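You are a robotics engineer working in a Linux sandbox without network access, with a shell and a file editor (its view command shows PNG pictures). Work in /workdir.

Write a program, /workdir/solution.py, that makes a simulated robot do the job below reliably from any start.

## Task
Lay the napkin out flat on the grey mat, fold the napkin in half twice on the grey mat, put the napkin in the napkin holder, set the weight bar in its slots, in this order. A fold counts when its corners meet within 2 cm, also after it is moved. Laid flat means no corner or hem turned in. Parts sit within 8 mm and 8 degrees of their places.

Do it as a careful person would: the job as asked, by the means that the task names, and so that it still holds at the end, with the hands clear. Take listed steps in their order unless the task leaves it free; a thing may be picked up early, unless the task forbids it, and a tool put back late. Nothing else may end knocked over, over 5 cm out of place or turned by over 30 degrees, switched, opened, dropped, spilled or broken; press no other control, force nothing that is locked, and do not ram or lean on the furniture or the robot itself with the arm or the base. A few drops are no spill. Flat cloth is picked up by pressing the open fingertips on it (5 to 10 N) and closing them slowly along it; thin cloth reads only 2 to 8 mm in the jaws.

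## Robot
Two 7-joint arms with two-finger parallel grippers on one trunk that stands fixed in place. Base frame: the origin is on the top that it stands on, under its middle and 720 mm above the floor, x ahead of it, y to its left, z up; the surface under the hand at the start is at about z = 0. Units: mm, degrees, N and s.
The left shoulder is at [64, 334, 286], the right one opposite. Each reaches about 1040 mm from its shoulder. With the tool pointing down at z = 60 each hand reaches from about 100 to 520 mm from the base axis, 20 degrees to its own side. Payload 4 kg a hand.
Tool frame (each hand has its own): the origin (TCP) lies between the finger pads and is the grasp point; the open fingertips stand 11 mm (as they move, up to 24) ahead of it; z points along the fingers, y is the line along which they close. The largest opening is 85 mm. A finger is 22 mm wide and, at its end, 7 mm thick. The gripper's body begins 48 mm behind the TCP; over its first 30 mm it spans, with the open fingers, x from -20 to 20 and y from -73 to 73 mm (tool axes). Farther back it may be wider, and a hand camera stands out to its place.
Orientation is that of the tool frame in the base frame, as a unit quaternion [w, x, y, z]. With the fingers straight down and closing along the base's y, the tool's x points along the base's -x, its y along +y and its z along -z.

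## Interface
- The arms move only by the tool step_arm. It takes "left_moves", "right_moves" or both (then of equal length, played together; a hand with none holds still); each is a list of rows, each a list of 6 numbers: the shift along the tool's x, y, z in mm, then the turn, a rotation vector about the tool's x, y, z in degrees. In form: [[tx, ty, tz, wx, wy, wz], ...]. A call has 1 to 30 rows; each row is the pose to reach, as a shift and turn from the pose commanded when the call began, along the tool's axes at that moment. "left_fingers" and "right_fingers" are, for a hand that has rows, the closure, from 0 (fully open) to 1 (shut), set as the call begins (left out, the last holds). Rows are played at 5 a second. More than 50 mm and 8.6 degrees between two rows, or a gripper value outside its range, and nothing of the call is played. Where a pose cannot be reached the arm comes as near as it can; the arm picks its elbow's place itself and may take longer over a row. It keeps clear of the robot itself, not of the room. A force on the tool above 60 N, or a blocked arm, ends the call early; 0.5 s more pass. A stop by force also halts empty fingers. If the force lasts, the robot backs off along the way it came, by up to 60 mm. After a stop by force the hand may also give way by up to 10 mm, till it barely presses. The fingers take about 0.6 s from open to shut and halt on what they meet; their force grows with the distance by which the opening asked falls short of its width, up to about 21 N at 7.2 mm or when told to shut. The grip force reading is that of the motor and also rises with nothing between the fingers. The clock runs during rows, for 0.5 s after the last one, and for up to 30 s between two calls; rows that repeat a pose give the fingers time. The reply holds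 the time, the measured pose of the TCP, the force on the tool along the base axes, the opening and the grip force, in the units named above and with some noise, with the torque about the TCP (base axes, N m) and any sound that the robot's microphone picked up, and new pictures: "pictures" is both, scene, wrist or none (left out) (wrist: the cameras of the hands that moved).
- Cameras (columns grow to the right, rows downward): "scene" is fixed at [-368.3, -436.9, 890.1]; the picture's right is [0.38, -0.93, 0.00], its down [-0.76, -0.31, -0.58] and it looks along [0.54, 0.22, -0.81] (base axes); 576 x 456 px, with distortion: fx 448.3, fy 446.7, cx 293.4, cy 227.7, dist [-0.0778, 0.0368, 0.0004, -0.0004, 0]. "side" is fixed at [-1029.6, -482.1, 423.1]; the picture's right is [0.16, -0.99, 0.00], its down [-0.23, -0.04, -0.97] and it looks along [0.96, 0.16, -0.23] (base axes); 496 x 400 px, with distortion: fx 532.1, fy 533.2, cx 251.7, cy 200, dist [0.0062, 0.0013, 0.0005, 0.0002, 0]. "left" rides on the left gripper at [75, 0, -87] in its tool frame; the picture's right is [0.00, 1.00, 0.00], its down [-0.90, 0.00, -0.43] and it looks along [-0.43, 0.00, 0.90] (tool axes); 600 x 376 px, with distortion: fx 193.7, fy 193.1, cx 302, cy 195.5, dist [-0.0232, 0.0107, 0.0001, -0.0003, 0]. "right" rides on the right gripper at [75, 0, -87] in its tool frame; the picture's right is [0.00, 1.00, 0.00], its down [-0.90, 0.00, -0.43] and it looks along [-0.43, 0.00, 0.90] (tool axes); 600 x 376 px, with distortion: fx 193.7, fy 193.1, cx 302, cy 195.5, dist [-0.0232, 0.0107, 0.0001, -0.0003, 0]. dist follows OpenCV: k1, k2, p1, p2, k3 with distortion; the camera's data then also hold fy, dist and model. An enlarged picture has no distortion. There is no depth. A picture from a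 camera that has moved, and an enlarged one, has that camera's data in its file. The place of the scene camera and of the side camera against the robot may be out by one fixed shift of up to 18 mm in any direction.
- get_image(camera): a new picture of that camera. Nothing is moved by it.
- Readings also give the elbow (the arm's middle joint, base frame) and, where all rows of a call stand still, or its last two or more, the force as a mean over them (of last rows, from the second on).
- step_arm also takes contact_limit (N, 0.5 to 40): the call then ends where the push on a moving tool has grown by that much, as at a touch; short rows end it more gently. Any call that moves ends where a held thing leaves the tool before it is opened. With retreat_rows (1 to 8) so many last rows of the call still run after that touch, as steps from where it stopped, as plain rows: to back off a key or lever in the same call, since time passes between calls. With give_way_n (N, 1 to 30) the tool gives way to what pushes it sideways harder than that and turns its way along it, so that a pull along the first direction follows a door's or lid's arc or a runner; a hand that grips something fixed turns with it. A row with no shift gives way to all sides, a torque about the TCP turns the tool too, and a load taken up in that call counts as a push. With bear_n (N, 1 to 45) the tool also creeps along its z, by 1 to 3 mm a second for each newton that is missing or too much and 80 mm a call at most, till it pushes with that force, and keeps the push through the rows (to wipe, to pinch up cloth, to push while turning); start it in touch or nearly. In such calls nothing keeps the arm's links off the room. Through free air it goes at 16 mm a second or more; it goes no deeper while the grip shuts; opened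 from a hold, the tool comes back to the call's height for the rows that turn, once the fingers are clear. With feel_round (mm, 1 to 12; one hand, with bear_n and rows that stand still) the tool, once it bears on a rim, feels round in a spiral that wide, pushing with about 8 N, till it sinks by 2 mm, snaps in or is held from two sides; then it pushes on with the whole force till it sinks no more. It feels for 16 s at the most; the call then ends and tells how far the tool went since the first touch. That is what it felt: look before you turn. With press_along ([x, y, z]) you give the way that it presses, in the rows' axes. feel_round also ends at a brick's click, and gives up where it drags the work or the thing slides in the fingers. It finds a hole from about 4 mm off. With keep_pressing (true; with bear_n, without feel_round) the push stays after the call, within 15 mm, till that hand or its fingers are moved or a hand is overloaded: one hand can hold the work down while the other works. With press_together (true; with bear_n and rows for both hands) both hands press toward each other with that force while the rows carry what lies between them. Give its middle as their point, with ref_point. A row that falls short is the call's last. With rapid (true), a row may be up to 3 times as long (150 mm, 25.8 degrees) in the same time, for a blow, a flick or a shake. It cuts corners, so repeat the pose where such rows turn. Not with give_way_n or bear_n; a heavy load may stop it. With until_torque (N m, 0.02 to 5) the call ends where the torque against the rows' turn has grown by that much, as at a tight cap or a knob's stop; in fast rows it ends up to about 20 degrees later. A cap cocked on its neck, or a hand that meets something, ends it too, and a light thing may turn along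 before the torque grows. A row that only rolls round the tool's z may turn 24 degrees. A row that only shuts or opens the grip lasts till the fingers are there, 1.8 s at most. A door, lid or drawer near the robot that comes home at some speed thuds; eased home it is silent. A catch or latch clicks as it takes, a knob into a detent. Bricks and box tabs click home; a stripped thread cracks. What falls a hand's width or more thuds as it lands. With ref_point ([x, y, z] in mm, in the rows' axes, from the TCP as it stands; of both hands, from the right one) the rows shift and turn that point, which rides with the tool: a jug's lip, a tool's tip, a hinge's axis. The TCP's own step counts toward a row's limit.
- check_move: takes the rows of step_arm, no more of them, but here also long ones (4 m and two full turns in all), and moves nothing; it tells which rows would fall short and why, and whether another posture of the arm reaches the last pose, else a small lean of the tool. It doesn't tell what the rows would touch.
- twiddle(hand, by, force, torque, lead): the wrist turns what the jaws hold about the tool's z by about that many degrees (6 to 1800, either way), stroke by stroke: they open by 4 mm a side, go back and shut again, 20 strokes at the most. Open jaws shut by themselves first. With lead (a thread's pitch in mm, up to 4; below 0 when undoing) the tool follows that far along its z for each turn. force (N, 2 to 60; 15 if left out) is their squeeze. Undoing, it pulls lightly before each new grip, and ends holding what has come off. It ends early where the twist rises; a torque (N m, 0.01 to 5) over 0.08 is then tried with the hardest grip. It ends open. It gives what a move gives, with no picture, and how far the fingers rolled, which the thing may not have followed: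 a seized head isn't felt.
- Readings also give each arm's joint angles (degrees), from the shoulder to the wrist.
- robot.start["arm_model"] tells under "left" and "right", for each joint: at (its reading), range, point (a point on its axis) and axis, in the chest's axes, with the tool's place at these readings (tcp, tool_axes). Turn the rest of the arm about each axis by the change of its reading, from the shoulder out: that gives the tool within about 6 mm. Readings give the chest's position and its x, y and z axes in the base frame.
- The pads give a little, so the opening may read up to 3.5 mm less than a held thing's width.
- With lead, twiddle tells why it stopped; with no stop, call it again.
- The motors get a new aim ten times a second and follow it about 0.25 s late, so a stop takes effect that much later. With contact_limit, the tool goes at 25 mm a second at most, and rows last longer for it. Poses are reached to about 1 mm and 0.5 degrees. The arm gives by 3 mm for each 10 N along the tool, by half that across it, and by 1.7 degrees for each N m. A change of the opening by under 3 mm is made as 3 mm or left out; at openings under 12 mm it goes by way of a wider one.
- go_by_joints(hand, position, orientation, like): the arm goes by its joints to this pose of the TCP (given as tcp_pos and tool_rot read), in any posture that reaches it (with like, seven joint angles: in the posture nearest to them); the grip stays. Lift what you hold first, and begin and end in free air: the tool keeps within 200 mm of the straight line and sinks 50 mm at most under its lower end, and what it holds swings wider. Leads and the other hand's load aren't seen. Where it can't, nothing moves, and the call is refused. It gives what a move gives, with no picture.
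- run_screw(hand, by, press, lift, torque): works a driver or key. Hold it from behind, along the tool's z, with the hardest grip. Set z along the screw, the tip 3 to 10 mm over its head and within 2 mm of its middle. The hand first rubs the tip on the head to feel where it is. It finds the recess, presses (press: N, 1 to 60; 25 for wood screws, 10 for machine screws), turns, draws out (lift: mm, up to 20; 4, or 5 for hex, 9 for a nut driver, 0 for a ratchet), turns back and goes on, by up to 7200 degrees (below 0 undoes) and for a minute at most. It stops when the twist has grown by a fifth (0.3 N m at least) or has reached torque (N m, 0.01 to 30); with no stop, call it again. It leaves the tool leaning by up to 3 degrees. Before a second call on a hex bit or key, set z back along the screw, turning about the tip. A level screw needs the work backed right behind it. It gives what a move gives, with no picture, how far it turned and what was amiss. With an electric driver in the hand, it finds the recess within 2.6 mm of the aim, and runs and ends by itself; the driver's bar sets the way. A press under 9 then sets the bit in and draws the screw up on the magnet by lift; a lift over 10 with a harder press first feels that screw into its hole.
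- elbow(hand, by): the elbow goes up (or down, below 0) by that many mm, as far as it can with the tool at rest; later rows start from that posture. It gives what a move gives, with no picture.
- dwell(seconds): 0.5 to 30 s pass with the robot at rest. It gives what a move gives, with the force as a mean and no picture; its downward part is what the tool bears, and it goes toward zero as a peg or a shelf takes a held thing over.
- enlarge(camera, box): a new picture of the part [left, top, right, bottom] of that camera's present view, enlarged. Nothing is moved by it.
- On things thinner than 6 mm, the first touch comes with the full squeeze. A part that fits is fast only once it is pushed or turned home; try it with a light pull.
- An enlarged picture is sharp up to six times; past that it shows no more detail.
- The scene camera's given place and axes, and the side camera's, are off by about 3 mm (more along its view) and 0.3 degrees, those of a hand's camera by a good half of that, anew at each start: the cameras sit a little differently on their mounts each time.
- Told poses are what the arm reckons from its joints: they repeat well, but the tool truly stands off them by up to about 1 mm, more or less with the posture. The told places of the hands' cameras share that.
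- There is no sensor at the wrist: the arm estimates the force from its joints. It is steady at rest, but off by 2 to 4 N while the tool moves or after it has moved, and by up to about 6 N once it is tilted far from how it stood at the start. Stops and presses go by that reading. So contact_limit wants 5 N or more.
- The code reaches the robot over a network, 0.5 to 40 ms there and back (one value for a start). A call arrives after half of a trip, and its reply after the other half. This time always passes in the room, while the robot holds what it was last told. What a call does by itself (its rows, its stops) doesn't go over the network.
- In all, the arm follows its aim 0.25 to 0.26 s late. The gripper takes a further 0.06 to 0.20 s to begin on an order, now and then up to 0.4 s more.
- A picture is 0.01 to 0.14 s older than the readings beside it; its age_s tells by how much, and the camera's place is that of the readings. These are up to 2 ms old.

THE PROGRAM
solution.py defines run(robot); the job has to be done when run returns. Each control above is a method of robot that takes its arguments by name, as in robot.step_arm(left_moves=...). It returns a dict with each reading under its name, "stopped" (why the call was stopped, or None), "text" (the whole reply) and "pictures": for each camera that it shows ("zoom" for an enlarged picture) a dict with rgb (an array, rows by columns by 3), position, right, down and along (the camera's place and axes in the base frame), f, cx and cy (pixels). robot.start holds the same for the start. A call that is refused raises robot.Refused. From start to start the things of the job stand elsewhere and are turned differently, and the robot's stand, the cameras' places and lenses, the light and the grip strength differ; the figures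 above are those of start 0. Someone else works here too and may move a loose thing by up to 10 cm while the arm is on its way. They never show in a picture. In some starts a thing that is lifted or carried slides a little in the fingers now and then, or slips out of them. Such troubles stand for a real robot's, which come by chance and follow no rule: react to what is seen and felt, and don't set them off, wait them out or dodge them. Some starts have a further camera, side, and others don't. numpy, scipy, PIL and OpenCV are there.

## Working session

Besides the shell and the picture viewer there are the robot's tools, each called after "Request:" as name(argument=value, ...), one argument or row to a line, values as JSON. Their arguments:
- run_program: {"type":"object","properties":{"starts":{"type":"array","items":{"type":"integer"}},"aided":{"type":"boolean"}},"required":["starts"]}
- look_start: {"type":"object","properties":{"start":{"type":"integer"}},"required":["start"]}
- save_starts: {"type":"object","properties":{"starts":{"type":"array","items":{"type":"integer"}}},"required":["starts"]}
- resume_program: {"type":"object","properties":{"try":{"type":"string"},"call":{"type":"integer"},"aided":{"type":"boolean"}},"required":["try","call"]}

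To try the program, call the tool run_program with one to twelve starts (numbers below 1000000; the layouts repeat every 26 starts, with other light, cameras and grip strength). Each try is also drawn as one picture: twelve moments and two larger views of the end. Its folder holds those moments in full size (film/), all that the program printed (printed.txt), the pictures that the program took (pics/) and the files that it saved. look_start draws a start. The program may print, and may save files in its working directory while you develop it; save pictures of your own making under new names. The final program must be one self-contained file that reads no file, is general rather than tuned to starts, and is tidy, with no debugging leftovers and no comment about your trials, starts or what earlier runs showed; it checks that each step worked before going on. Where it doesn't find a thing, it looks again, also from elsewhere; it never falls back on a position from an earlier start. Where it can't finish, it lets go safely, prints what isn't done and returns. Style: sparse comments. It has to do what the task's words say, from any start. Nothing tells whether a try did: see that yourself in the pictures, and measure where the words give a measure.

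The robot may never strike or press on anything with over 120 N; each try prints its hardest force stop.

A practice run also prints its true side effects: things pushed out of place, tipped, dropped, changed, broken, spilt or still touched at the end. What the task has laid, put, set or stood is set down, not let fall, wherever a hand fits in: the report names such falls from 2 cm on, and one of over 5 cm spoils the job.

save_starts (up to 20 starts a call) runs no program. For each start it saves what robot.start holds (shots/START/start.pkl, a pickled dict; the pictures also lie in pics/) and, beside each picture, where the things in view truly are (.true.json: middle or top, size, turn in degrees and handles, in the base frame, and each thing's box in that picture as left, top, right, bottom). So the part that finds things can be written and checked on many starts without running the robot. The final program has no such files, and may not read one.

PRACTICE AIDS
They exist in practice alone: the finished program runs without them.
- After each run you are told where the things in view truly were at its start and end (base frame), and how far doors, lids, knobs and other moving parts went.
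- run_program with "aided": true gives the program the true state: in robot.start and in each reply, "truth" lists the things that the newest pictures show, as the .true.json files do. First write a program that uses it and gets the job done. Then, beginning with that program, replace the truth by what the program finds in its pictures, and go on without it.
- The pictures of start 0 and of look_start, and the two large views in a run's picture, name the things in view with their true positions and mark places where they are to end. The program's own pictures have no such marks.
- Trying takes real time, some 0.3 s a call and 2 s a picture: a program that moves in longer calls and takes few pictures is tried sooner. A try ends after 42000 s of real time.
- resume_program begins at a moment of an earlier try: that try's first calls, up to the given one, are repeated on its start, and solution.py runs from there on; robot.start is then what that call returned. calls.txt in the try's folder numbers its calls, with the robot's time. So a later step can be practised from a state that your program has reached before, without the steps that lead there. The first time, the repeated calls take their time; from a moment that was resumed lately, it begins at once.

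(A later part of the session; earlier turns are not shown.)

```bash
cd /workdir && cat w/dev.py
```

```text
import sys, time, pickle
T0 = time.time(); LOG = open('log.txt', 'w'); NPIC = [0]
def log(*a): print(*a, file=LOG, flush=True)
def nap(r):
    for t in r.get('truth') or []:
        if t['name'] == 'napkin': return dict(t, own_corners=[t['own_corners'][i] for i in ORDER])
ORDER = [0, 1, 2, 3]
def brief(r, tag=''):
    s = '%-16s t%.1f r%.0f ' % (tag, r['time'], time.time() - T0)
    for h in HANDS:
        w, x, y, z = r[h + '_tool_rot']; R = Rotation.from_quat([x, y, z, w]).as_matrix()
        s += '%s%s F%s w%.1f ' % (h[0], np.round(np.array(r[h + '_tcp_pos']) + 24 * R[:, 2]).astype(int).tolist(), np.round(r[h + '_wrist_force']).astype(int).tolist(), r[h + '_grip_width'])
    s = s.replace(', ', ',')
    if ELB: s += 'E%s%s ' % tuple(str(np.round(r[h + '_elbow']).astype(int).tolist()).replace(' ', '') for h in HANDS)
    t = nap(r)
    if t: s += '| %s %s %s' % (str(np.array(t['own_corners']).astype(int).tolist()).replace(' ', ''), t['lies_open'], t['top_z'])
    if r.get('stopped'): s += ' STOP ' + r['stopped'][14:110]
    log(s)
_step = Arms.step
def step(self, rows, opening=None, **o):
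    f = sys._getframe(1)
    while f.f_code.co_name in ('move', 'stay', 'shift', 'step', 'glide', 'carry'): f = f.f_back
    try: ok = _step(self, rows, opening, **o)
    finally: brief(self.now, '%s:%d' % (f.f_code.co_name[:11], len(next(iter(rows.values())))))
    if 'short' in self.now['text'] and not self.now['stopped']: log('    TEXT', [l for l in self.now['text'].split('\n') if 'short' in l][0][:200])
    if opening in (24, 32, 40) and f.f_code.co_name == 'pinch': JAM[0] += 1
    if f.f_code.co_name == 'pinch' and PT: log('    TEXT', self.now['text'].replace('\n', ' | ')[:PT])
    return ok
JAM = [0]; NSTEP = [0]
PT = 0; ELB = False
Arms.step = step
def save(name, rgb):
    NPIC[0] += 1
    cv2.imwrite('s%02d_%s.png' % (NPIC[0], name), np.ascontiguousarray(np.clip(rgb, 0, 255).astype(np.uint8)[..., ::-1]))
def draw(P, c=None, marks=()):
    im = np.clip(P.rgb, 0, 255).astype(np.uint8).copy()
    px = lambda p: tuple(int(round(v)) for v in ((np.array(p[:2]) - P.low) / P.cell)[::-1])
    if c is not None:
        for p in c.outline: im[px(p)[::-1]] = (0, 255, 0)
        for i, p in enumerate(c.corners): cv2.circle(im, px(p), 3 + i, (0, 0, 255), 1)
    for p in marks: cv2.drawMarker(im, px(p), (255, 255, 0), 0, 8)
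    return im[::-1, ::-1]
_survey = Job.survey
def survey(self, *a, **k):
    c = _survey(self, *a, **k)
    if c is not None:
        log('   SEEN area %.3f' % (c.area / SIDE ** 2), 'flat' if c.flat() else 'no', 'dep %.1f' % min(c.depth(p) for p in c.square), 'corners', c.corners.round().astype(int).tolist(), 'len', c.lengths.round().tolist(), 'sides', c.sides.round().tolist(), 'square', c.square.round().astype(int).tolist())
    verdict(self)
    save('survey', draw(self.plan, c))
    return c
Job.survey = survey
_CAMS = {}
def snap(job, name, cam, P=None, half=None):
    r = job.robot
    if P is None: return save(name, r.get_image(camera=cam)['pictures'][cam]['rgb'])
    if cam in HANDS or cam not in _CAMS:
        try: _CAMS[cam] = r.get_image(camera=cam)['pictures'][cam]
        except Exception: return
    c = _CAMS[cam]
    u, v = project(c, np.array(P, float)); s = half * c['f'] / np.linalg.norm(np.array(P) - c['position'])
    H, W = c['rgb'].shape[:2]; k = H / W
    save(name, r.enlarge(camera=cam, box=[int(max(0, u - s)), int(max(0, v - s * k)), int(min(W, u + s)), int(min(H, v + s * k))])['pictures']['zoom']['rgb'])
_corner = Plan.corner
def corner(self, mask, guess, outward, *a, **k):
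    r = _corner(self, mask, guess, outward, *a, **k)
    log('   CORNER', np.round(guess), None if r is None else (r[0].round(1).tolist(), round(heading(r[1])), round(heading(r[2]))))
    im = draw(self, None, [] if r is None else [r[0]]).copy(); e = (mask & ~(cv2.erode(mask.astype(np.uint8), disc(1)) > 0))[::-1, ::-1]; im[e] = (0, 255, 0)
    c = (np.array(im.shape[:2]) - (np.array(guess) - self.low) / self.cell).astype(int); h = int(90 / self.cell)
    save('corner', im[max(0, c[0] - h):c[0] + h, max(0, c[1] - h):c[1] + h])
    return r
Plan.corner = corner
_locate = locate
def locate(picture, shape, z, low, high, yaws):
    r = _locate(picture, shape, z, low, high, yaws)
    name = [k for k in ('MAT', 'HOLDER', 'BAR', 'KNOB', 'FALLEN_BAR') if globals()[k] is shape][0]
    log('   LOCATE %s z%.0f score %.2f %s %.2f' % (name, z, r[0], r[1].round(1), r[2]))
    return r
PICS_LOCATE = False
_nih = Job.napkin_in_holder
def nih(self):
    c = _nih(self); t = nap(self.hands.now)
    log('   TRAY middle', c.centre.round(1), 'turn %.1f' % heading(c.far), 'len', c.lengths.round().tolist(), 'sides', c.sides.round().tolist(), 'area %.3f' % (c.area / SIDE ** 2), 'truth', t and t['centre'])
    verdict(self); save('tray', draw(self.plan, c)); return c
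Job.napkin_in_holder = nih
def variant():
    n = int(open('/workdir/w/variant.txt').read()); open('/workdir/w/variant.txt', 'w').write(str(n + 1)); log('VARIANT', n); return n
def tips(job, name, hand='right'):
    save(name, job.robot.enlarge(camera=hand, box=[252, 190, 352, 253])['pictures']['zoom']['rgb'])
_fs = Plan.first_stripe
def fs_(self, p, way):
    r = _fs(self, p, way); log('   STRIPE from', np.round(p), r and round(r, 1)); return r
Plan.first_stripe = fs_
_edge = Plan.edge
def edge_(self, mask, p, way, half=6.0):
    r = _edge(self, mask, p, way, half); log('   EDGE', np.round(p), round(heading(way)), r.round(1)); return r
Plan.edge = edge_
def C(h): return np.array(nap(h.now)['own_corners'])[:, :2].astype(float)

def verdict(job):
    t = nap(job.hands.now)
    if not t: return
    c = np.array(t['own_corners'], float); d = lambda i, j: np.linalg.norm(c[i] - c[j])
    log('   TRUE folds', job.folds, 'open', t['lies_open'], 'top', t['top_z'], 'mid', t['centre'], 'd03 %.0f d12 %.0f' % (d(0, 3), d(1, 2)), 'spread %.1f' % max(d(i, j) for i, j in combinations(range(4), 2)), str(c.astype(int).tolist()).replace(' ', ''))
_lg = Job.let_go
def lg_(self):
    log('   LETGO', sys.exc_info()[1]); snap(self, 'letgo', 'scene'); return _lg(self)
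Job.let_go = lg_
def shear(h):
    c = C(h); d = lambda i, j: np.linalg.norm(c[i] - c[j])
    log('   SHEAR %.1f' % ((d(0, 2) - d(1, 3)) / 2 ** .5), 'sides', [round(d(i, (i + 1) % 4)) for i in range(4)])

def zoom(job, hand, P, half):
    c = job.hands.now['pictures'][hand]
    uv = project(c, [at(np.array(P[:2]) + [i * half, j * half], 2) for i in (1, -1) for j in (1, -1)])
    lo, hi = np.clip(uv.min(0), 0, [600, 376]).astype(int), np.clip(uv.max(0), 0, [600, 376]).astype(int)
    return job.robot.enlarge(camera=hand, box=[*map(int, lo), *map(int, hi)])['pictures']['zoom']
def check_hems(self, edge, corners):
    self.hands.hover(edge.goals(corners, -15, {'left': 5, 'right': 50}), OPENING, 110)
    for h in HANDS:
        p = corners[h] - 15 * edge.out - 35 * edge.sides[h]
        save(h, draw(Plan(zoom(self, h, p, 60), p - 55, p + 55, 2.5, 0.35)))
    log('   HEMS', {h: corners[h].round(1).tolist() for h in HANDS}, C(self.hands).tolist())
_skew = Job.skew
def skew_(self):
    shear(self.hands); _skew(self); shear(self.hands)
Job.skew = skew_
def rel(h, tag=''):
    t = nap(h.now); c = np.array(t['own_corners'], float)
    log('   REL', tag, c[0].astype(int).tolist(), str((c[1:] - c[0]).astype(int).tolist()).replace(' ', ''), 'top', t['top_z'], 'spread %.1f' % max(np.linalg.norm(c[i] - c[j]) for i, j in combinations(range(4), 2)), 'mid', t['centre'])

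_swing = Arms.swing
def swing_(self, hand, pose, like):
    try: _swing(self, hand, pose, like)
    finally: log('swing', hand, self.now[hand + '_joint angles'], self.now['time'])
Arms.swing = swing_
_srv = Job.survey
def verdict(job, _v=verdict):
    if not nap(job.hands.now) and job.robot.start.get('truth'): job.hands.stay(['left'], pictures='wrist')
    _v(job)

def note(self, tag):
    h = self.hands; h.stay(HANDS, pictures='wrist'); t = nap(h.now)
    if t:
        c = np.array(t['own_corners'], float); f = lambda v: str(np.round(v).astype(int).tolist()).replace(' ', '')
        log('  S %-8s' % tag, 'c1-tip', f(c[1] - h.tip('right')), 'c2-c1', f(c[2] - c[1]), 'c1-c0', f(c[1] - c[0]), 'c3-c0', f(c[3] - c[0]), 'c1-left', f(c[1] - h.tip('left')), 'w', h.width('left'), h.width('right'))
    save('tips', self.robot.enlarge(camera='right', box=[152, 120, 452, 308])['pictures']['zoom']['rgb'] if tag not in ('over', 'placed') else h.now['pictures']['right']['rgb'][40:340, 60:540])
Job.note = note

_ff = Job.first_fold
def ff_(self):
    self.hands.stay(['left'], pictures='wrist') if self.robot.start.get('truth') and not nap(self.hands.now) else 0
    if nap(self.hands.now):
        c = C(self.hands); ORDER[:] = [ORDER[np.argmin(np.linalg.norm(c - p, axis=1))] for p in self.cloth.square]
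        log('   ORDER', ORDER); shear(self.hands)
    _ff(self)
Job.first_fold = ff_
def check_hems(self, edge, corners): pass
def note(self, tag):
    if tag not in NOTES or not self.robot.start.get('truth'): return
    h = self.hands; h.stay(HANDS, pictures='wrist'); t = nap(h.now)
    if t:
        c = np.array(t['own_corners'], float); f = lambda v: str(np.round(v).astype(int).tolist()).replace(' ', '')
        log('  S %-8s' % tag, 'c1-tip', f(c[1] - h.tip('right')), 'c2-c1', f(c[2] - c[1]), 'c1-c0', f(c[1] - c[0]), 'c3-c0', f(c[3] - c[0]), 'w', h.width('left'), h.width('right'), 'c0', f(c[0]))
    for hand in NOTE_HANDS: save(tag + hand[0], h.now['pictures'][hand]['rgb'][70:340, 120:480])
    if tag in ZOOM: save(tag + 'z', self.robot.enlarge(camera='left', box=[222, 160, 382, 280])['pictures']['zoom']['rgb'])
ZOOM = ()
NOTE_HANDS = ('left',)
NOTES = ('held', 'around')
Job.note = note

_oc = Job.outer_corner
def oc_(self, hand, edge, guess, level=1.5):
    r = _oc(self, hand, edge, guess, level); P = self.hands.plan(hand, guess, level); t = nap(self.hands.now)
    c = [p for p in t['own_corners'] if np.linalg.norm(np.array(p[:2]) - r) < 50] if t else []
    log('  S corner seen', r.round(1), 'true', str(np.array(c).astype(int).tolist()).replace(' ', ''))
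    m = P.cloth(); im = draw(P, None, [r]).copy(); im[(m & ~(cv2.erode(m.astype(np.uint8), disc(1)) > 0))[::-1, ::-1]] = (0, 255, 0)
    im[~P.clear[::-1, ::-1]] //= 2
    for p in c: cv2.circle(im, tuple(int(v) for v in (np.array(im.shape[:2]) - 1 - (np.array(p[:2]) - P.low) / P.cell)[::-1]), 2, (0, 0, 255), -1)
    save('oc', im[50:-50, 50:-50])
    return r
Job.outer_corner = oc_

_uc = Job.upper_corner
def uc_(self, plan, corner, along, across, side):
    r = _uc(self, plan, corner, along, across, side); t = nap(self.hands.now)
    i = 1 if self.folds == 2 else (3 if side == 'left' else 2)
    c = np.array(t['own_corners'][i][:2]) if t else np.zeros(2)
    log('  U f%d %s' % (self.folds + self.stowed, side[0]), 'est-guess', None if r is None else (r - corner).round().astype(int).tolist(), 'err', None if r is None else (r - c).round().astype(int).tolist(), 'stripe', self.stripes.get(side))
    im = draw(plan, None, [] if r is None else [r]).copy(); px = lambda p: (np.array(im.shape[:2]) - 1 - (np.array(p[:2]) - plan.low) / plan.cell).astype(int)
    cv2.circle(im, tuple(int(v) for v in px(c)[::-1]), 2, (0, 0, 255), -1)
    k = px(corner + 22 * (along + across)); h = int(55 / plan.cell)
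    save('up', im[max(0, k[0] - h):k[0] + h, max(0, k[1] - h):k[1] + h])
    return r
Job.upper_corner = uc_
_sb = Job.set_bar
def sb_(self):
    _sb(self); self.hands.stay(['right'], pictures='wrist')
    for t in self.hands.now.get('truth') or []:
        if t['name'] == 'weight bar': log('  X BAR', self.done, str(t['centre']).replace(' ', ''), t['yaw'], t['tilt'])
        if t['name'] == 'napkin holder' and 'centre' in t: log('  X hold', str((np.array(t['centre'][:2]) - self.holder[0]).round(1).tolist()).replace(' ', ''))
Job.set_bar = sb_

_so = Job.shake_out
def so_(self):
    log('  X', 'far' if self.from_far else 'near'); _so(self)
Job.shake_out = so_
_do = Job.draw_out
def do_(self):
    log('  X draw'); _do(self)
Job.draw_out = do_
_note = Job.note
def note(self, tag):
    if tag != 'trail': return _note(self, tag)
    t = nap(self.hands.now); P = self.hands.plan('right', self.hands.tip('right')[:2] + [80, 0], 5.0, 130); m = largest(P.cloth())
    log('  X trail', t and str((np.array(t['centre'][:2]) - self.holder[0]).round().astype(int).tolist()).replace(' ', '')); save('trail', draw(P))
Job.note = note

_pinch = Hands.pinch
def pinch(self, goals, opening, level=0.0):
    self.press(goals, opening, level=level); pre = {h: (np.degrees(np.arcsin(self.pose(h)[1][2, 1])), np.degrees(np.arcsin(goals[h][1][2, 1])), self.force(h)[2]) for h in goals}
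    self.stay(goals, 1, bear_n=8.0, opening=0)
    for h in goals: log('  P', sys._getframe(2).f_code.co_name, sys._getframe(3).f_code.co_name, h, '%.2f %.2f %.1f' % pre[h], self.width(h))
    if any(self.width(h) < FIRM for h in goals): log('  X weak', ''.join(h[0] for h in goals if self.width(h) < FIRM))
    self.settle(goals)
Hands.pinch = pinch

_tail = Job.tail
def tail_(self, distance, level):
    r = _tail(self, distance, level); tip, R = self.hands.pose('right'); back = -unit(R[:2, 1]); t = nap(self.hands.now)
    o = np.array(t['centre'][:2]) - tip[:2] if t else back
    if distance > 100: log('  X drift %.1f/%.1f' % (r[1], heading((o @ back, o @ left_of(back)))))
    else: log('  X aside %.1f/%.1f' % ((r[0] - self.holder[0])[1], (tip[:2] + o - self.holder[0])[1]))
    P = self.hands.plan('right', tip[:2] + 100 * back, level, 150); m = largest(P.cloth()); im = draw(P, None, [r[0]]).copy()
    im[(m & ~(cv2.erode(m.astype(np.uint8), disc(1)) > 0))[::-1, ::-1]] = (0, 255, 0); save('drift%d' % distance, im)
    return r
Job.tail = tail_
def steer(job, aside):
    d = [-7, 0, 7][variant() % 3]; log('  X steer', d); return d
```

```bash
cd /workdir && sed -n 255,365p src/d_job.py
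```

```text
        self.from_far = True
        for hand, corner, inward in (('left', 3, -left_of(cloth.far)), ('right', 2, left_of(cloth.far))):
            hem = self.plan.edge(self.plan.cloth(), cloth.square[corner] + 30 * (inward - cloth.far), -inward)
            self.stripes[hand] = self.plan.first_stripe(hem, inward)
        span = self.take_corners(Edge(cloth.far, left_of(cloth.far), dict.fromkeys(HANDS, heading(cloth.far) + 90)),
                                 {'left': cloth.square[3], 'right': cloth.square[2]})
        half = np.clip(span + 3, SIDE, SIDE + 5) / 2
        edge = Edge(direction(0), direction(90), dict.fromkeys(HANDS, 90))
        hem = np.array([self.mat[0] + MAT.half[0] - 17, -111])
        corners = {hand: hem + side * half for hand, side in edge.sides.items()}
        hands.carry(edge.route(corners, (-8, 170, 0), (-8, 300, 0), (27, 372, 0)), pace=35)
        hands.carry(edge.route(corners, (2, 337, 0), (-58, 312, 0), (-148, 232, 12), (-238, 140, 24)), pace=28)
        hands.carry(edge.route(corners, (-178, 150, 12), (-118, 110, 0)), pace=28, pictures='wrist')
        unfolding = {'left': -37, 'right': -25} if self.creased else {'left': -41, 'right': -27}
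        for station, options in (((-78, 62, 0), {'pictures': 'wrist'}), ((unfolding, 39, 0), {})):
            for hand in HANDS:
                with suppress(Failed):
                    corners[hand] = hands.corner(hand, corners[hand], edge.out + edge.sides[hand], 5.0)[0]
            middle = (corners['left'][1] + corners['right'][1]) / 2 + STAGGER
            aims = {hand: np.array([p[0], middle]) + half * edge.sides[hand] for hand, p in corners.items()}
            hands.carry(edge.route(aims, station), pace=22, **options)
        # Where the layer falls depends on which corner is freed first.
        for hand in HANDS:
            hands.stay([hand], 1, opening=50)
        self.pat_down(edge, aims)
        hands.hover(edge.goals(corners, -15, {'left': -5, 'right': 65}), OPENING, 110)
        self.check_first_fold(edge, corners)
        self.folds = 1

    def pat_down(self, edge, corners):
        """Flattens the corners that were pinched. The left one is first brushed back, or its tip may roll under."""
        hands, pats = self.hands, edge.goals(corners, -22, 10)
        hands.move({hand: [(at(p, 50), R)] for hand, (p, R) in pats.items()})
        hands.stay(HANDS, 1, opening=0)
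        hands.move(edge.route({'left': corners['left']}, (12, 30, 0), (12, 9, 0), (-22, 9, 0), (-22, 30, 0)), pace=12)
        hands.press(pats, 0, 6.0, 2.0)
        hands.rise(HANDS)

    def upper_corner(self, plan, corner, along, across, side):
        """Where the top layer's corner is, by the stripes; None where they do not tell."""
        return self.stripes.get(side) and plan.top_corner(corner, along, across, self.stripes[side])

    def check_first_fold(self, edge, corners):
        for hand, corner in corners.items():
            upper = self.upper_corner(self.hands.plan(hand, corner, 3.0), corner, -edge.out, -edge.sides[hand], hand)
            if upper is not None:
                ahead, aside = upper - corner
                if np.hypot(ahead, aside) > 21 or aside < -8 or (hand == 'right' and ahead < 2):
                    raise Failed('the corners of the first fold do not meet')

    def second_fold(self):
        """Turns the right half of the strip over onto the left half, keeping it taut so that the fold forms in the middle."""
        hands = self.hands
        near_left, near_right, far_right, far_left = self.cloth.square
        onward = unit(far_left + near_left - far_right - near_right)
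        yaw = heading(onward)
        yaws = {'left': yaw - 90, 'right': yaw + 90}
        self.take_short_hem(Edge(-onward, left_of(onward), yaws))
        edge, reach = Edge(onward, left_of(onward), yaws), SIDE / 2 - HELD
        apart = -(hands.tip('left') - hands.tip('right'))[:2] @ edge.sides['right']

        def route(hinge, *stations):
            """A station is the angle through which the half has turned, and how far the left and the right hand lean."""
            hinges = {'left': hinge + apart * edge.sides['left'], 'right': hinge}
            return {hand: [(at(hinges[hand] - reach * direction(angle)[0] * onward, reach * direction(angle)[1]),
                            tool(yaws[hand], yaw + 180, leans[i])) for angle, *leans in stations]
                    for i, hand in enumerate(HANDS)}
        hinge = hands.tip('right')[:2] + reach * onward
        hands.carry(route(hinge, (15, -12, -40), (35, -10, -25), (60, 0, -10), (85, 0, 0)), pace=28)
        hands.raise_elbows()
        hands.carry(route(hinge, (100, 5, 5)), pace=28, pictures='wrist')
        self.note('over')
        corner = self.outer_corner('right', edge, far_left - 12 * onward)
        hinge = edge.place('right', corner, -SIDE / 2 - 8, GRIP + 5)
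        landing = route(hinge, (130, 10, 20), (150, 10, 25), (165, 10, 30), (176, 10, 30))
        landing['left'][-1] = route(hinge, (171, 10, 30))['left'][0]
        hands.carry(landing, pace=22)
        self.note('placed')
        hands.shift({'left': (0, 0, 0), 'right': (0, 0, 7)}, opening=24)
        tip, R = hands.pose('left')
        sweep = {'left': [(at(tip[:2] + ahead * onward, z), R) for ahead, z in ((45, 24), (50, 80))],
                 'right': [(at(edge.place('right', corner, ahead, GRIP + 5), z), tool(yaw + 90, yaw + 180, lean))
                           for ahead, z, lean in ((4, 17, 20), (9, 80, 0))]}
        hands.move(sweep, pace=15)
        hands.move({'right': [((470, -200, 170), tool(135))]})
        self.folds = 2
        self.note('released')

    # Putting away

    def tail(self, distance, level):
        """The middle of the trailing napkin so far behind the hand, and the angle by which it lies off the hand's line."""
        tip, R = self.hands.pose('right')
        back = -unit(R[:2, 1])
        plan = self.hands.plan('right', tip[:2] + distance * back, level, 150)
        offsets = plan.xy[largest(plan.cloth())] - tip[:2]
        band = offsets[np.abs(offsets @ back - distance) < 15] @ left_of(back)
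        aside = np.percentile(band, (2, 98)).mean() if len(band) > 100 and abs(np.ptp(band) - SIDE / 2) < 35 else 0.0
        return tip[:2] + distance * back + aside * left_of(back), heading((distance, aside))

    def put_away(self):
        """Takes the napkin by the middle of its last fold and trails it round to the holder and over its rim."""
        hands, cloth, bite, opening = self.hands, self.cloth, 39, 51
        self.find_holder()
        centre, yaw = self.holder
        inward = left_of(cloth.far)
        hands.move({'right': [((380, -400, 200), tool(90))]})
        hands.hover({'right': (cloth.centre - 80 * inward, tool(heading(inward) + 90))}, opening, 110)
        plan = Plan(hands.picture('right'), cloth.centre - 170, cloth.centre + 170, 10.0, 1.0)
        grip = plan.edge(largest(plan.cloth()), cloth.centre, -inward, 10) + (bite - opening / 2) * inward
        hands.pinch({'right': (grip, tool(heading(inward) + 90, heading(inward), 10))}, opening)
```

```bash
cd /workdir && cat src/a_core.py src/c_hands.py
```

```text
"""Lay a napkin flat, fold it twice, put it in its holder and set the weight bar on it."""
from collections import Counter
from contextlib import suppress
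from itertools import combinations, product

import cv2
import numpy as np
from scipy.spatial.transform import Rotation

HANDS = ('left', 'right')
TIP = 24.0                                 # shut fingertips ahead of the TCP
WRIST = 333.0                              # wrist behind the shut fingertips
CAMERA = np.array([75.0, 0.0, -87.0])      # hand camera in the tool frame
OPENING = 85.0
BASES = {'left': np.array([60.0, 330.0]), 'right': np.array([60.0, -330.0])}
FOOT = 46.0                                # radius of the arms' feet and of the trunk's foot
HOVER = 75.0

SIDE = 375.0                               # of the napkin
ASKEW = -5.0                               # turned so, most of the open napkin fits on the mat beside the feet
BITE, INSET = 31.0, 7.5                    # cloth gathered at a corner; fingers' middle from the side hem
FIRM = 1.3                                 # least opening read with a ridge of cloth in the fingers
DOUBLE = 1.85                              # least opening read with two flat layers
DEPTH = 31.0                               # of a grip on the faces of the cloth
GRIP = 16.0                                # from the corner, for the second fold
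HELD = 33.0                                # cloth between the pads once they have shut
STAGGER = 9.0                              # of the first fold's layers; the second fold takes it up
AXLE = 130.0                               # behind the hand; the trailing napkin turns about it
RIM, POSTS = 20.0, 42.0                    # heights of the holder
PARK = np.array([600.0, -570.0])           # for the bar, clear of the folding and the carrying
ROOM = np.array([470.0, -570.0])           # where the bar can be turned


class Failed(Exception):
    """A step did not work."""


class Unclear(Failed):
    """A picture does not show what was looked for."""


def unit(v):
    v = np.asarray(v, float)
    return v / max(np.linalg.norm(v), 1e-9)


def heading(v):
    return float(np.degrees(np.arctan2(v[1], v[0])))


def direction(degrees):
    return np.array([np.cos(np.radians(degrees)), np.sin(np.radians(degrees))])


def left_of(v):
    return np.array([-v[1], v[0]])


def wrap(degrees, low, period=180.0):
    return (degrees - low) % period + low


def at(p, z):
    return np.array([p[0], p[1], z], float)


def each(value, hand):
    return value[hand] if isinstance(value, dict) else value


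def tool(yaw, toward=180.0, lean=0.0):
    """Fingers down, closing along the heading yaw + 90, their tips swung to the heading `toward`."""
    axis = at(-left_of(direction(toward)), 0)
    turn = Rotation.from_rotvec(axis * lean, degrees=True) * Rotation.from_euler('z', yaw, degrees=True)
    return turn.as_matrix() @ np.diag([-1.0, 1.0, -1.0])


def slanted(yaw=0.0):
    """The tool leaning so that its camera looks straight down."""
    return tool(yaw, yaw + 180, 25)


def on_knob(p, yaw, height):
    """The pose in which the hand holds the weight bar with its foot at that height."""
    R = slanted(yaw)
    return at(p, height + 24) + 9 * R[:, 2], R


def reachable(hand, p, yaw, free=False):
    """The most upright tool that reaches p; unless free, it leans only about its closing axis."""
    out = np.asarray(p[:2]) - BASES[hand]
    back = unit(out) if free else direction(yaw) * np.sign(direction(yaw) @ out)
    leans = [lean for lean in range(41) if np.linalg.norm(out + back * WRIST * np.sin(np.radians(lean))) > 268]
    return tool(yaw, heading(-back), min(leans, default=40))


def touch_height(R, opening):
    """Height of the shut fingertips' place at which the fingers meet the table."""
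    drawn_back = np.interp(opening, [0, 40, 50, 65, 85], [0, 0, 1.5, 5, 12])
    return 11 * abs(R[2, 0]) + (7 + opening / 2) * abs(R[2, 1]) + drawn_back * R[2, 2]


class Arms:
    """Moves the hands; a pose is (place of the shut fingertips, rotation matrix)."""

    def __init__(self, robot):
        self.robot = robot
        self.now = robot.start
        self.shut = dict.fromkeys(HANDS, False)

    def pose(self, hand):
        w, x, y, z = self.now[hand + '_tool_rot']
        R = Rotation.from_quat([x, y, z, w]).as_matrix()
        return np.array(self.now[hand + '_tcp_pos'], float) + TIP * R[:, 2], R

    def tip(self, hand):
        return self.pose(hand)[0]

    def width(self, hand):
        return self.now[hand + '_grip_width']

    def force(self, hand):
        return np.array(self.now[hand + '_wrist_force'], float)

    def picture(self, hand):
        return self.now['pictures'][hand]

    def step(self, rows, opening=None, **options):
        for hand, moves in rows.items():
            options[hand + '_moves'] = moves
            if opening is not None:
                options[hand + '_fingers'] = float(1 - each(opening, hand) / OPENING)
                self.shut[hand] = each(opening, hand) == 0
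        self.now = self.robot.step_arm(**options)
        stopped = self.now['stopped']
        if stopped and 'held thing' not in stopped and 'contact_limit' not in options:
            raise Failed('an arm was stopped: ' + stopped)
        return not stopped

    def stay(self, hands, rows=1, **options):
        return self.step({hand: [[0.0] * 6] * rows for hand in hands}, **options)

    def move(self, routes, pace=44.0, **options):
        """Takes each hand through its list of poses, in step with the other. False if it was stopped."""
        paths = {hand: [self.pose(hand)] for hand in routes}
        for leg in range(max(map(len, routes.values()))):
            legs, count = {}, 1
            for hand, route in routes.items():
                p0, R0 = paths[hand][-1]
                p1, R1 = route[min(leg, len(route) - 1)]
                turn = Rotation.from_matrix(R0.T @ R1).as_rotvec()
                legs[hand] = p0, p1 - p0, R0, turn
                count = max(count, np.linalg.norm(p1 - p0) / pace, np.degrees(np.linalg.norm(turn)) / 7.8)
            count = int(np.ceil(count))
            for hand, (p0, shift, R0, turn) in legs.items():
                paths[hand] += [(p0 + shift * k / count, R0 @ Rotation.from_rotvec(turn * k / count).as_matrix())
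                                for k in range(1, count + 1)]
        total = len(next(iter(paths.values())))
        for first in range(1, total, 30):
            rows = {hand: self.rows(hand, path[first:first + 30]) for hand, path in paths.items()}
            if not self.step(rows, **options):
                return False
            if any(np.linalg.norm(self.tip(hand) - path[:first + 30][-1][0]) > 18 for hand, path in paths.items()):
                raise Failed('an arm could not reach its place')
        return True

    def rows(self, hand, path):
        p0, R0 = self.pose(hand)
        return [[*map(float, R0.T @ (p - TIP * R[:, 2] - p0 + TIP * R0[:, 2])),
                 *map(float, Rotation.from_matrix(R0.T @ R).as_rotvec(degrees=True))] for p, R in path]

    def swing(self, hand, pose, like):
        """Goes to a pose by the joints, in the posture nearest to the given angles."""
        p, R = pose
        x, y, z, w = map(float, Rotation.from_matrix(R).as_quat())
        position = list(map(float, p - TIP * R[:, 2]))
        self.now = self.robot.go_by_joints(hand=hand, position=position, orientation=[w, x, y, z], like=like)
        if self.now['stopped']:
            raise Failed('an arm was stopped: ' + self.now['stopped'])

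    def raise_elbows(self):
        for hand in HANDS:
            if abs(self.now[hand + '_joint angles'][2]) > 55:
                self.now = self.robot.elbow(hand=hand, by=300)

    def shift(self, shifts, **options):
        return self.move({hand: [(self.tip(hand) + d, self.pose(hand)[1])] for hand, d in shifts.items()}, **options)


def camera_pose(place, R):
    return np.asarray(place, float) - R @ CAMERA + TIP * R[:, 2], R


class Hands(Arms):
    """What the fingers can do with cloth. Goals map a hand to (place on the table, rotation matrix)."""

    def hover(self, goals, opening=None, height=HOVER, **options):
        self.move({hand: [(at(p, height), R)] for hand, (p, R) in goals.items()}, opening=opening, pictures='wrist', **options)

    def rise(self, hands, height=HOVER, **options):
        self.move({hand: [(at(self.tip(hand), height), self.pose(hand)[1])] for hand in hands}, **options)

    def press(self, goals, opening, force=8.0, level=0.0):
        """Sets the fingertips down; gives the height at which each hand found the cloth."""
        lowest = {hand: touch_height(R, each(opening, hand)) for hand, (_, R) in goals.items()}
        self.move({hand: [(at(p, level + z + lowest[hand]), R) for z in (25, 1.5)] for hand, (p, R) in goals.items()}, pace=25)
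        for _ in range(5):
            self.stay(goals, 2, bear_n=force)
            if all(-self.force(hand) @ self.pose(hand)[1][:, 2] > force - 2.5 for hand in goals):
                break
        return {hand: self.tip(hand)[2] - lowest[hand] for hand in goals}

    def glide(self, goals, opening, floors, **options):
        self.move({hand: [(at(p, floors[hand] + touch_height(R, each(opening, hand))), R)] for hand, (p, R) in goals.items()},
                  opening=opening, **options)

    def drag(self, starts, ends, pace=20, force=8.0, level=0.0):
        """Presses shut fingers on the cloth and slides it."""
        self.hover(starts, 0)
        self.glide(ends, 0, self.press(starts, 0, force, level), pace=pace)
        self.shift({hand: -70 * self.pose(hand)[1][:, 2] for hand in ends})

    def pinch(self, goals, opening, level=0.0):
        """Pushes up a ridge of cloth in each hand."""
        self.press(goals, opening, level=level)
        self.stay(goals, 1, bear_n=8.0, opening=0)
        self.settle(goals)

    def settle(self, hands):
        """A ridge that wedges the fingers settles when they let go and shut again."""
        for opening in (24, 32, 40):
            wedged = [hand for hand in hands if self.width(hand) > 5.5]
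            if wedged:
                self.stay(wedged, 1, opening=opening)
                self.stay(wedged, 1, opening=0)

    def gather(self, hands, aim):
        """Pinches till each hand has a firm grip. For the hands that lack one, aim gives goals and an opening."""
        for attempt in range(4):
            goals, opening = aim(hands, attempt)
            self.pinch(goals, opening)
            hands = [hand for hand in hands if self.width(hand) < FIRM]
            if not hands:
                return
            self.stay(hands, 1, opening=opening)
            self.rise(hands, 30)
        raise Failed('the fingers got no grip on the napkin')

    def holds(self, hand):
        return self.shut[hand] and self.width(hand) > 0.6

    def check_grip(self, hands):
        if not all(self.holds(hand) for hand in hands):
            raise Failed('the fingers are empty')

    def carry(self, routes, **options):
        if not self.move(routes, **options):
            self.stay(routes)
            self.check_grip(routes)
            self.move({hand: route[-1:] for hand, route in routes.items()}, **options)
        self.check_grip(routes)

    def stretch(self, span):
        """Takes the hands apart, to a span or till the cloth between them is taut. Gives the span reached."""
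        def apart(by, **options):
            return self.shift({'left': (0, by / 2, 0), 'right': (0, -by / 2, 0)}, **options)
        slack = span - (self.tip('left') - self.tip('right'))[1]
        if slack > 3 and not apart(slack, pace=2.5, contact_limit=8.0):
            apart(-9)
            span = (self.tip('left') - self.tip('right'))[1]
        self.check_grip(HANDS)
        return span

    def plan(self, hand, middle, level=1.5, reach=110):
        """The surroundings of a point in the hand's newest picture."""
        return Plan(self.picture(hand), middle - reach, middle + reach, level, 0.75, fingers=True)

    def corner(self, hand, guess, outward, level=1.5):
        plan = self.plan(hand, guess, level)
        found = plan.corner(plan.cloth(), guess, unit(outward))
        if found is None:
            raise Unclear('a corner of the napkin is not where it was expected')
        return found


class Edge:
    """The side of the napkin that the hands work on: its outward direction, and each hand's end and yaw."""

    def __init__(self, out, left, yaws):
        self.out, self.sides, self.yaws = out, {'left': left, 'right': -left}, yaws

    def place(self, hand, corner, ahead, inset=INSET):
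        return corner + ahead * self.out - inset * self.sides[hand]

    def goals(self, corners, ahead, inset=INSET):
        return {hand: (self.place(hand, p, ahead, each(inset, hand)), tool(self.yaws[hand])) for hand, p in corners.items()}

    def route(self, corners, *stations):
        """Poses beside the corners; a station is (how far ahead, height, lean of the tips against that way)."""
        return {hand: [(at(self.place(hand, p, each(ahead, hand)), z), tool(self.yaws[hand], heading(-self.out), lean))
                       for ahead, z, lean in stations] for hand, p in corners.items()}
```

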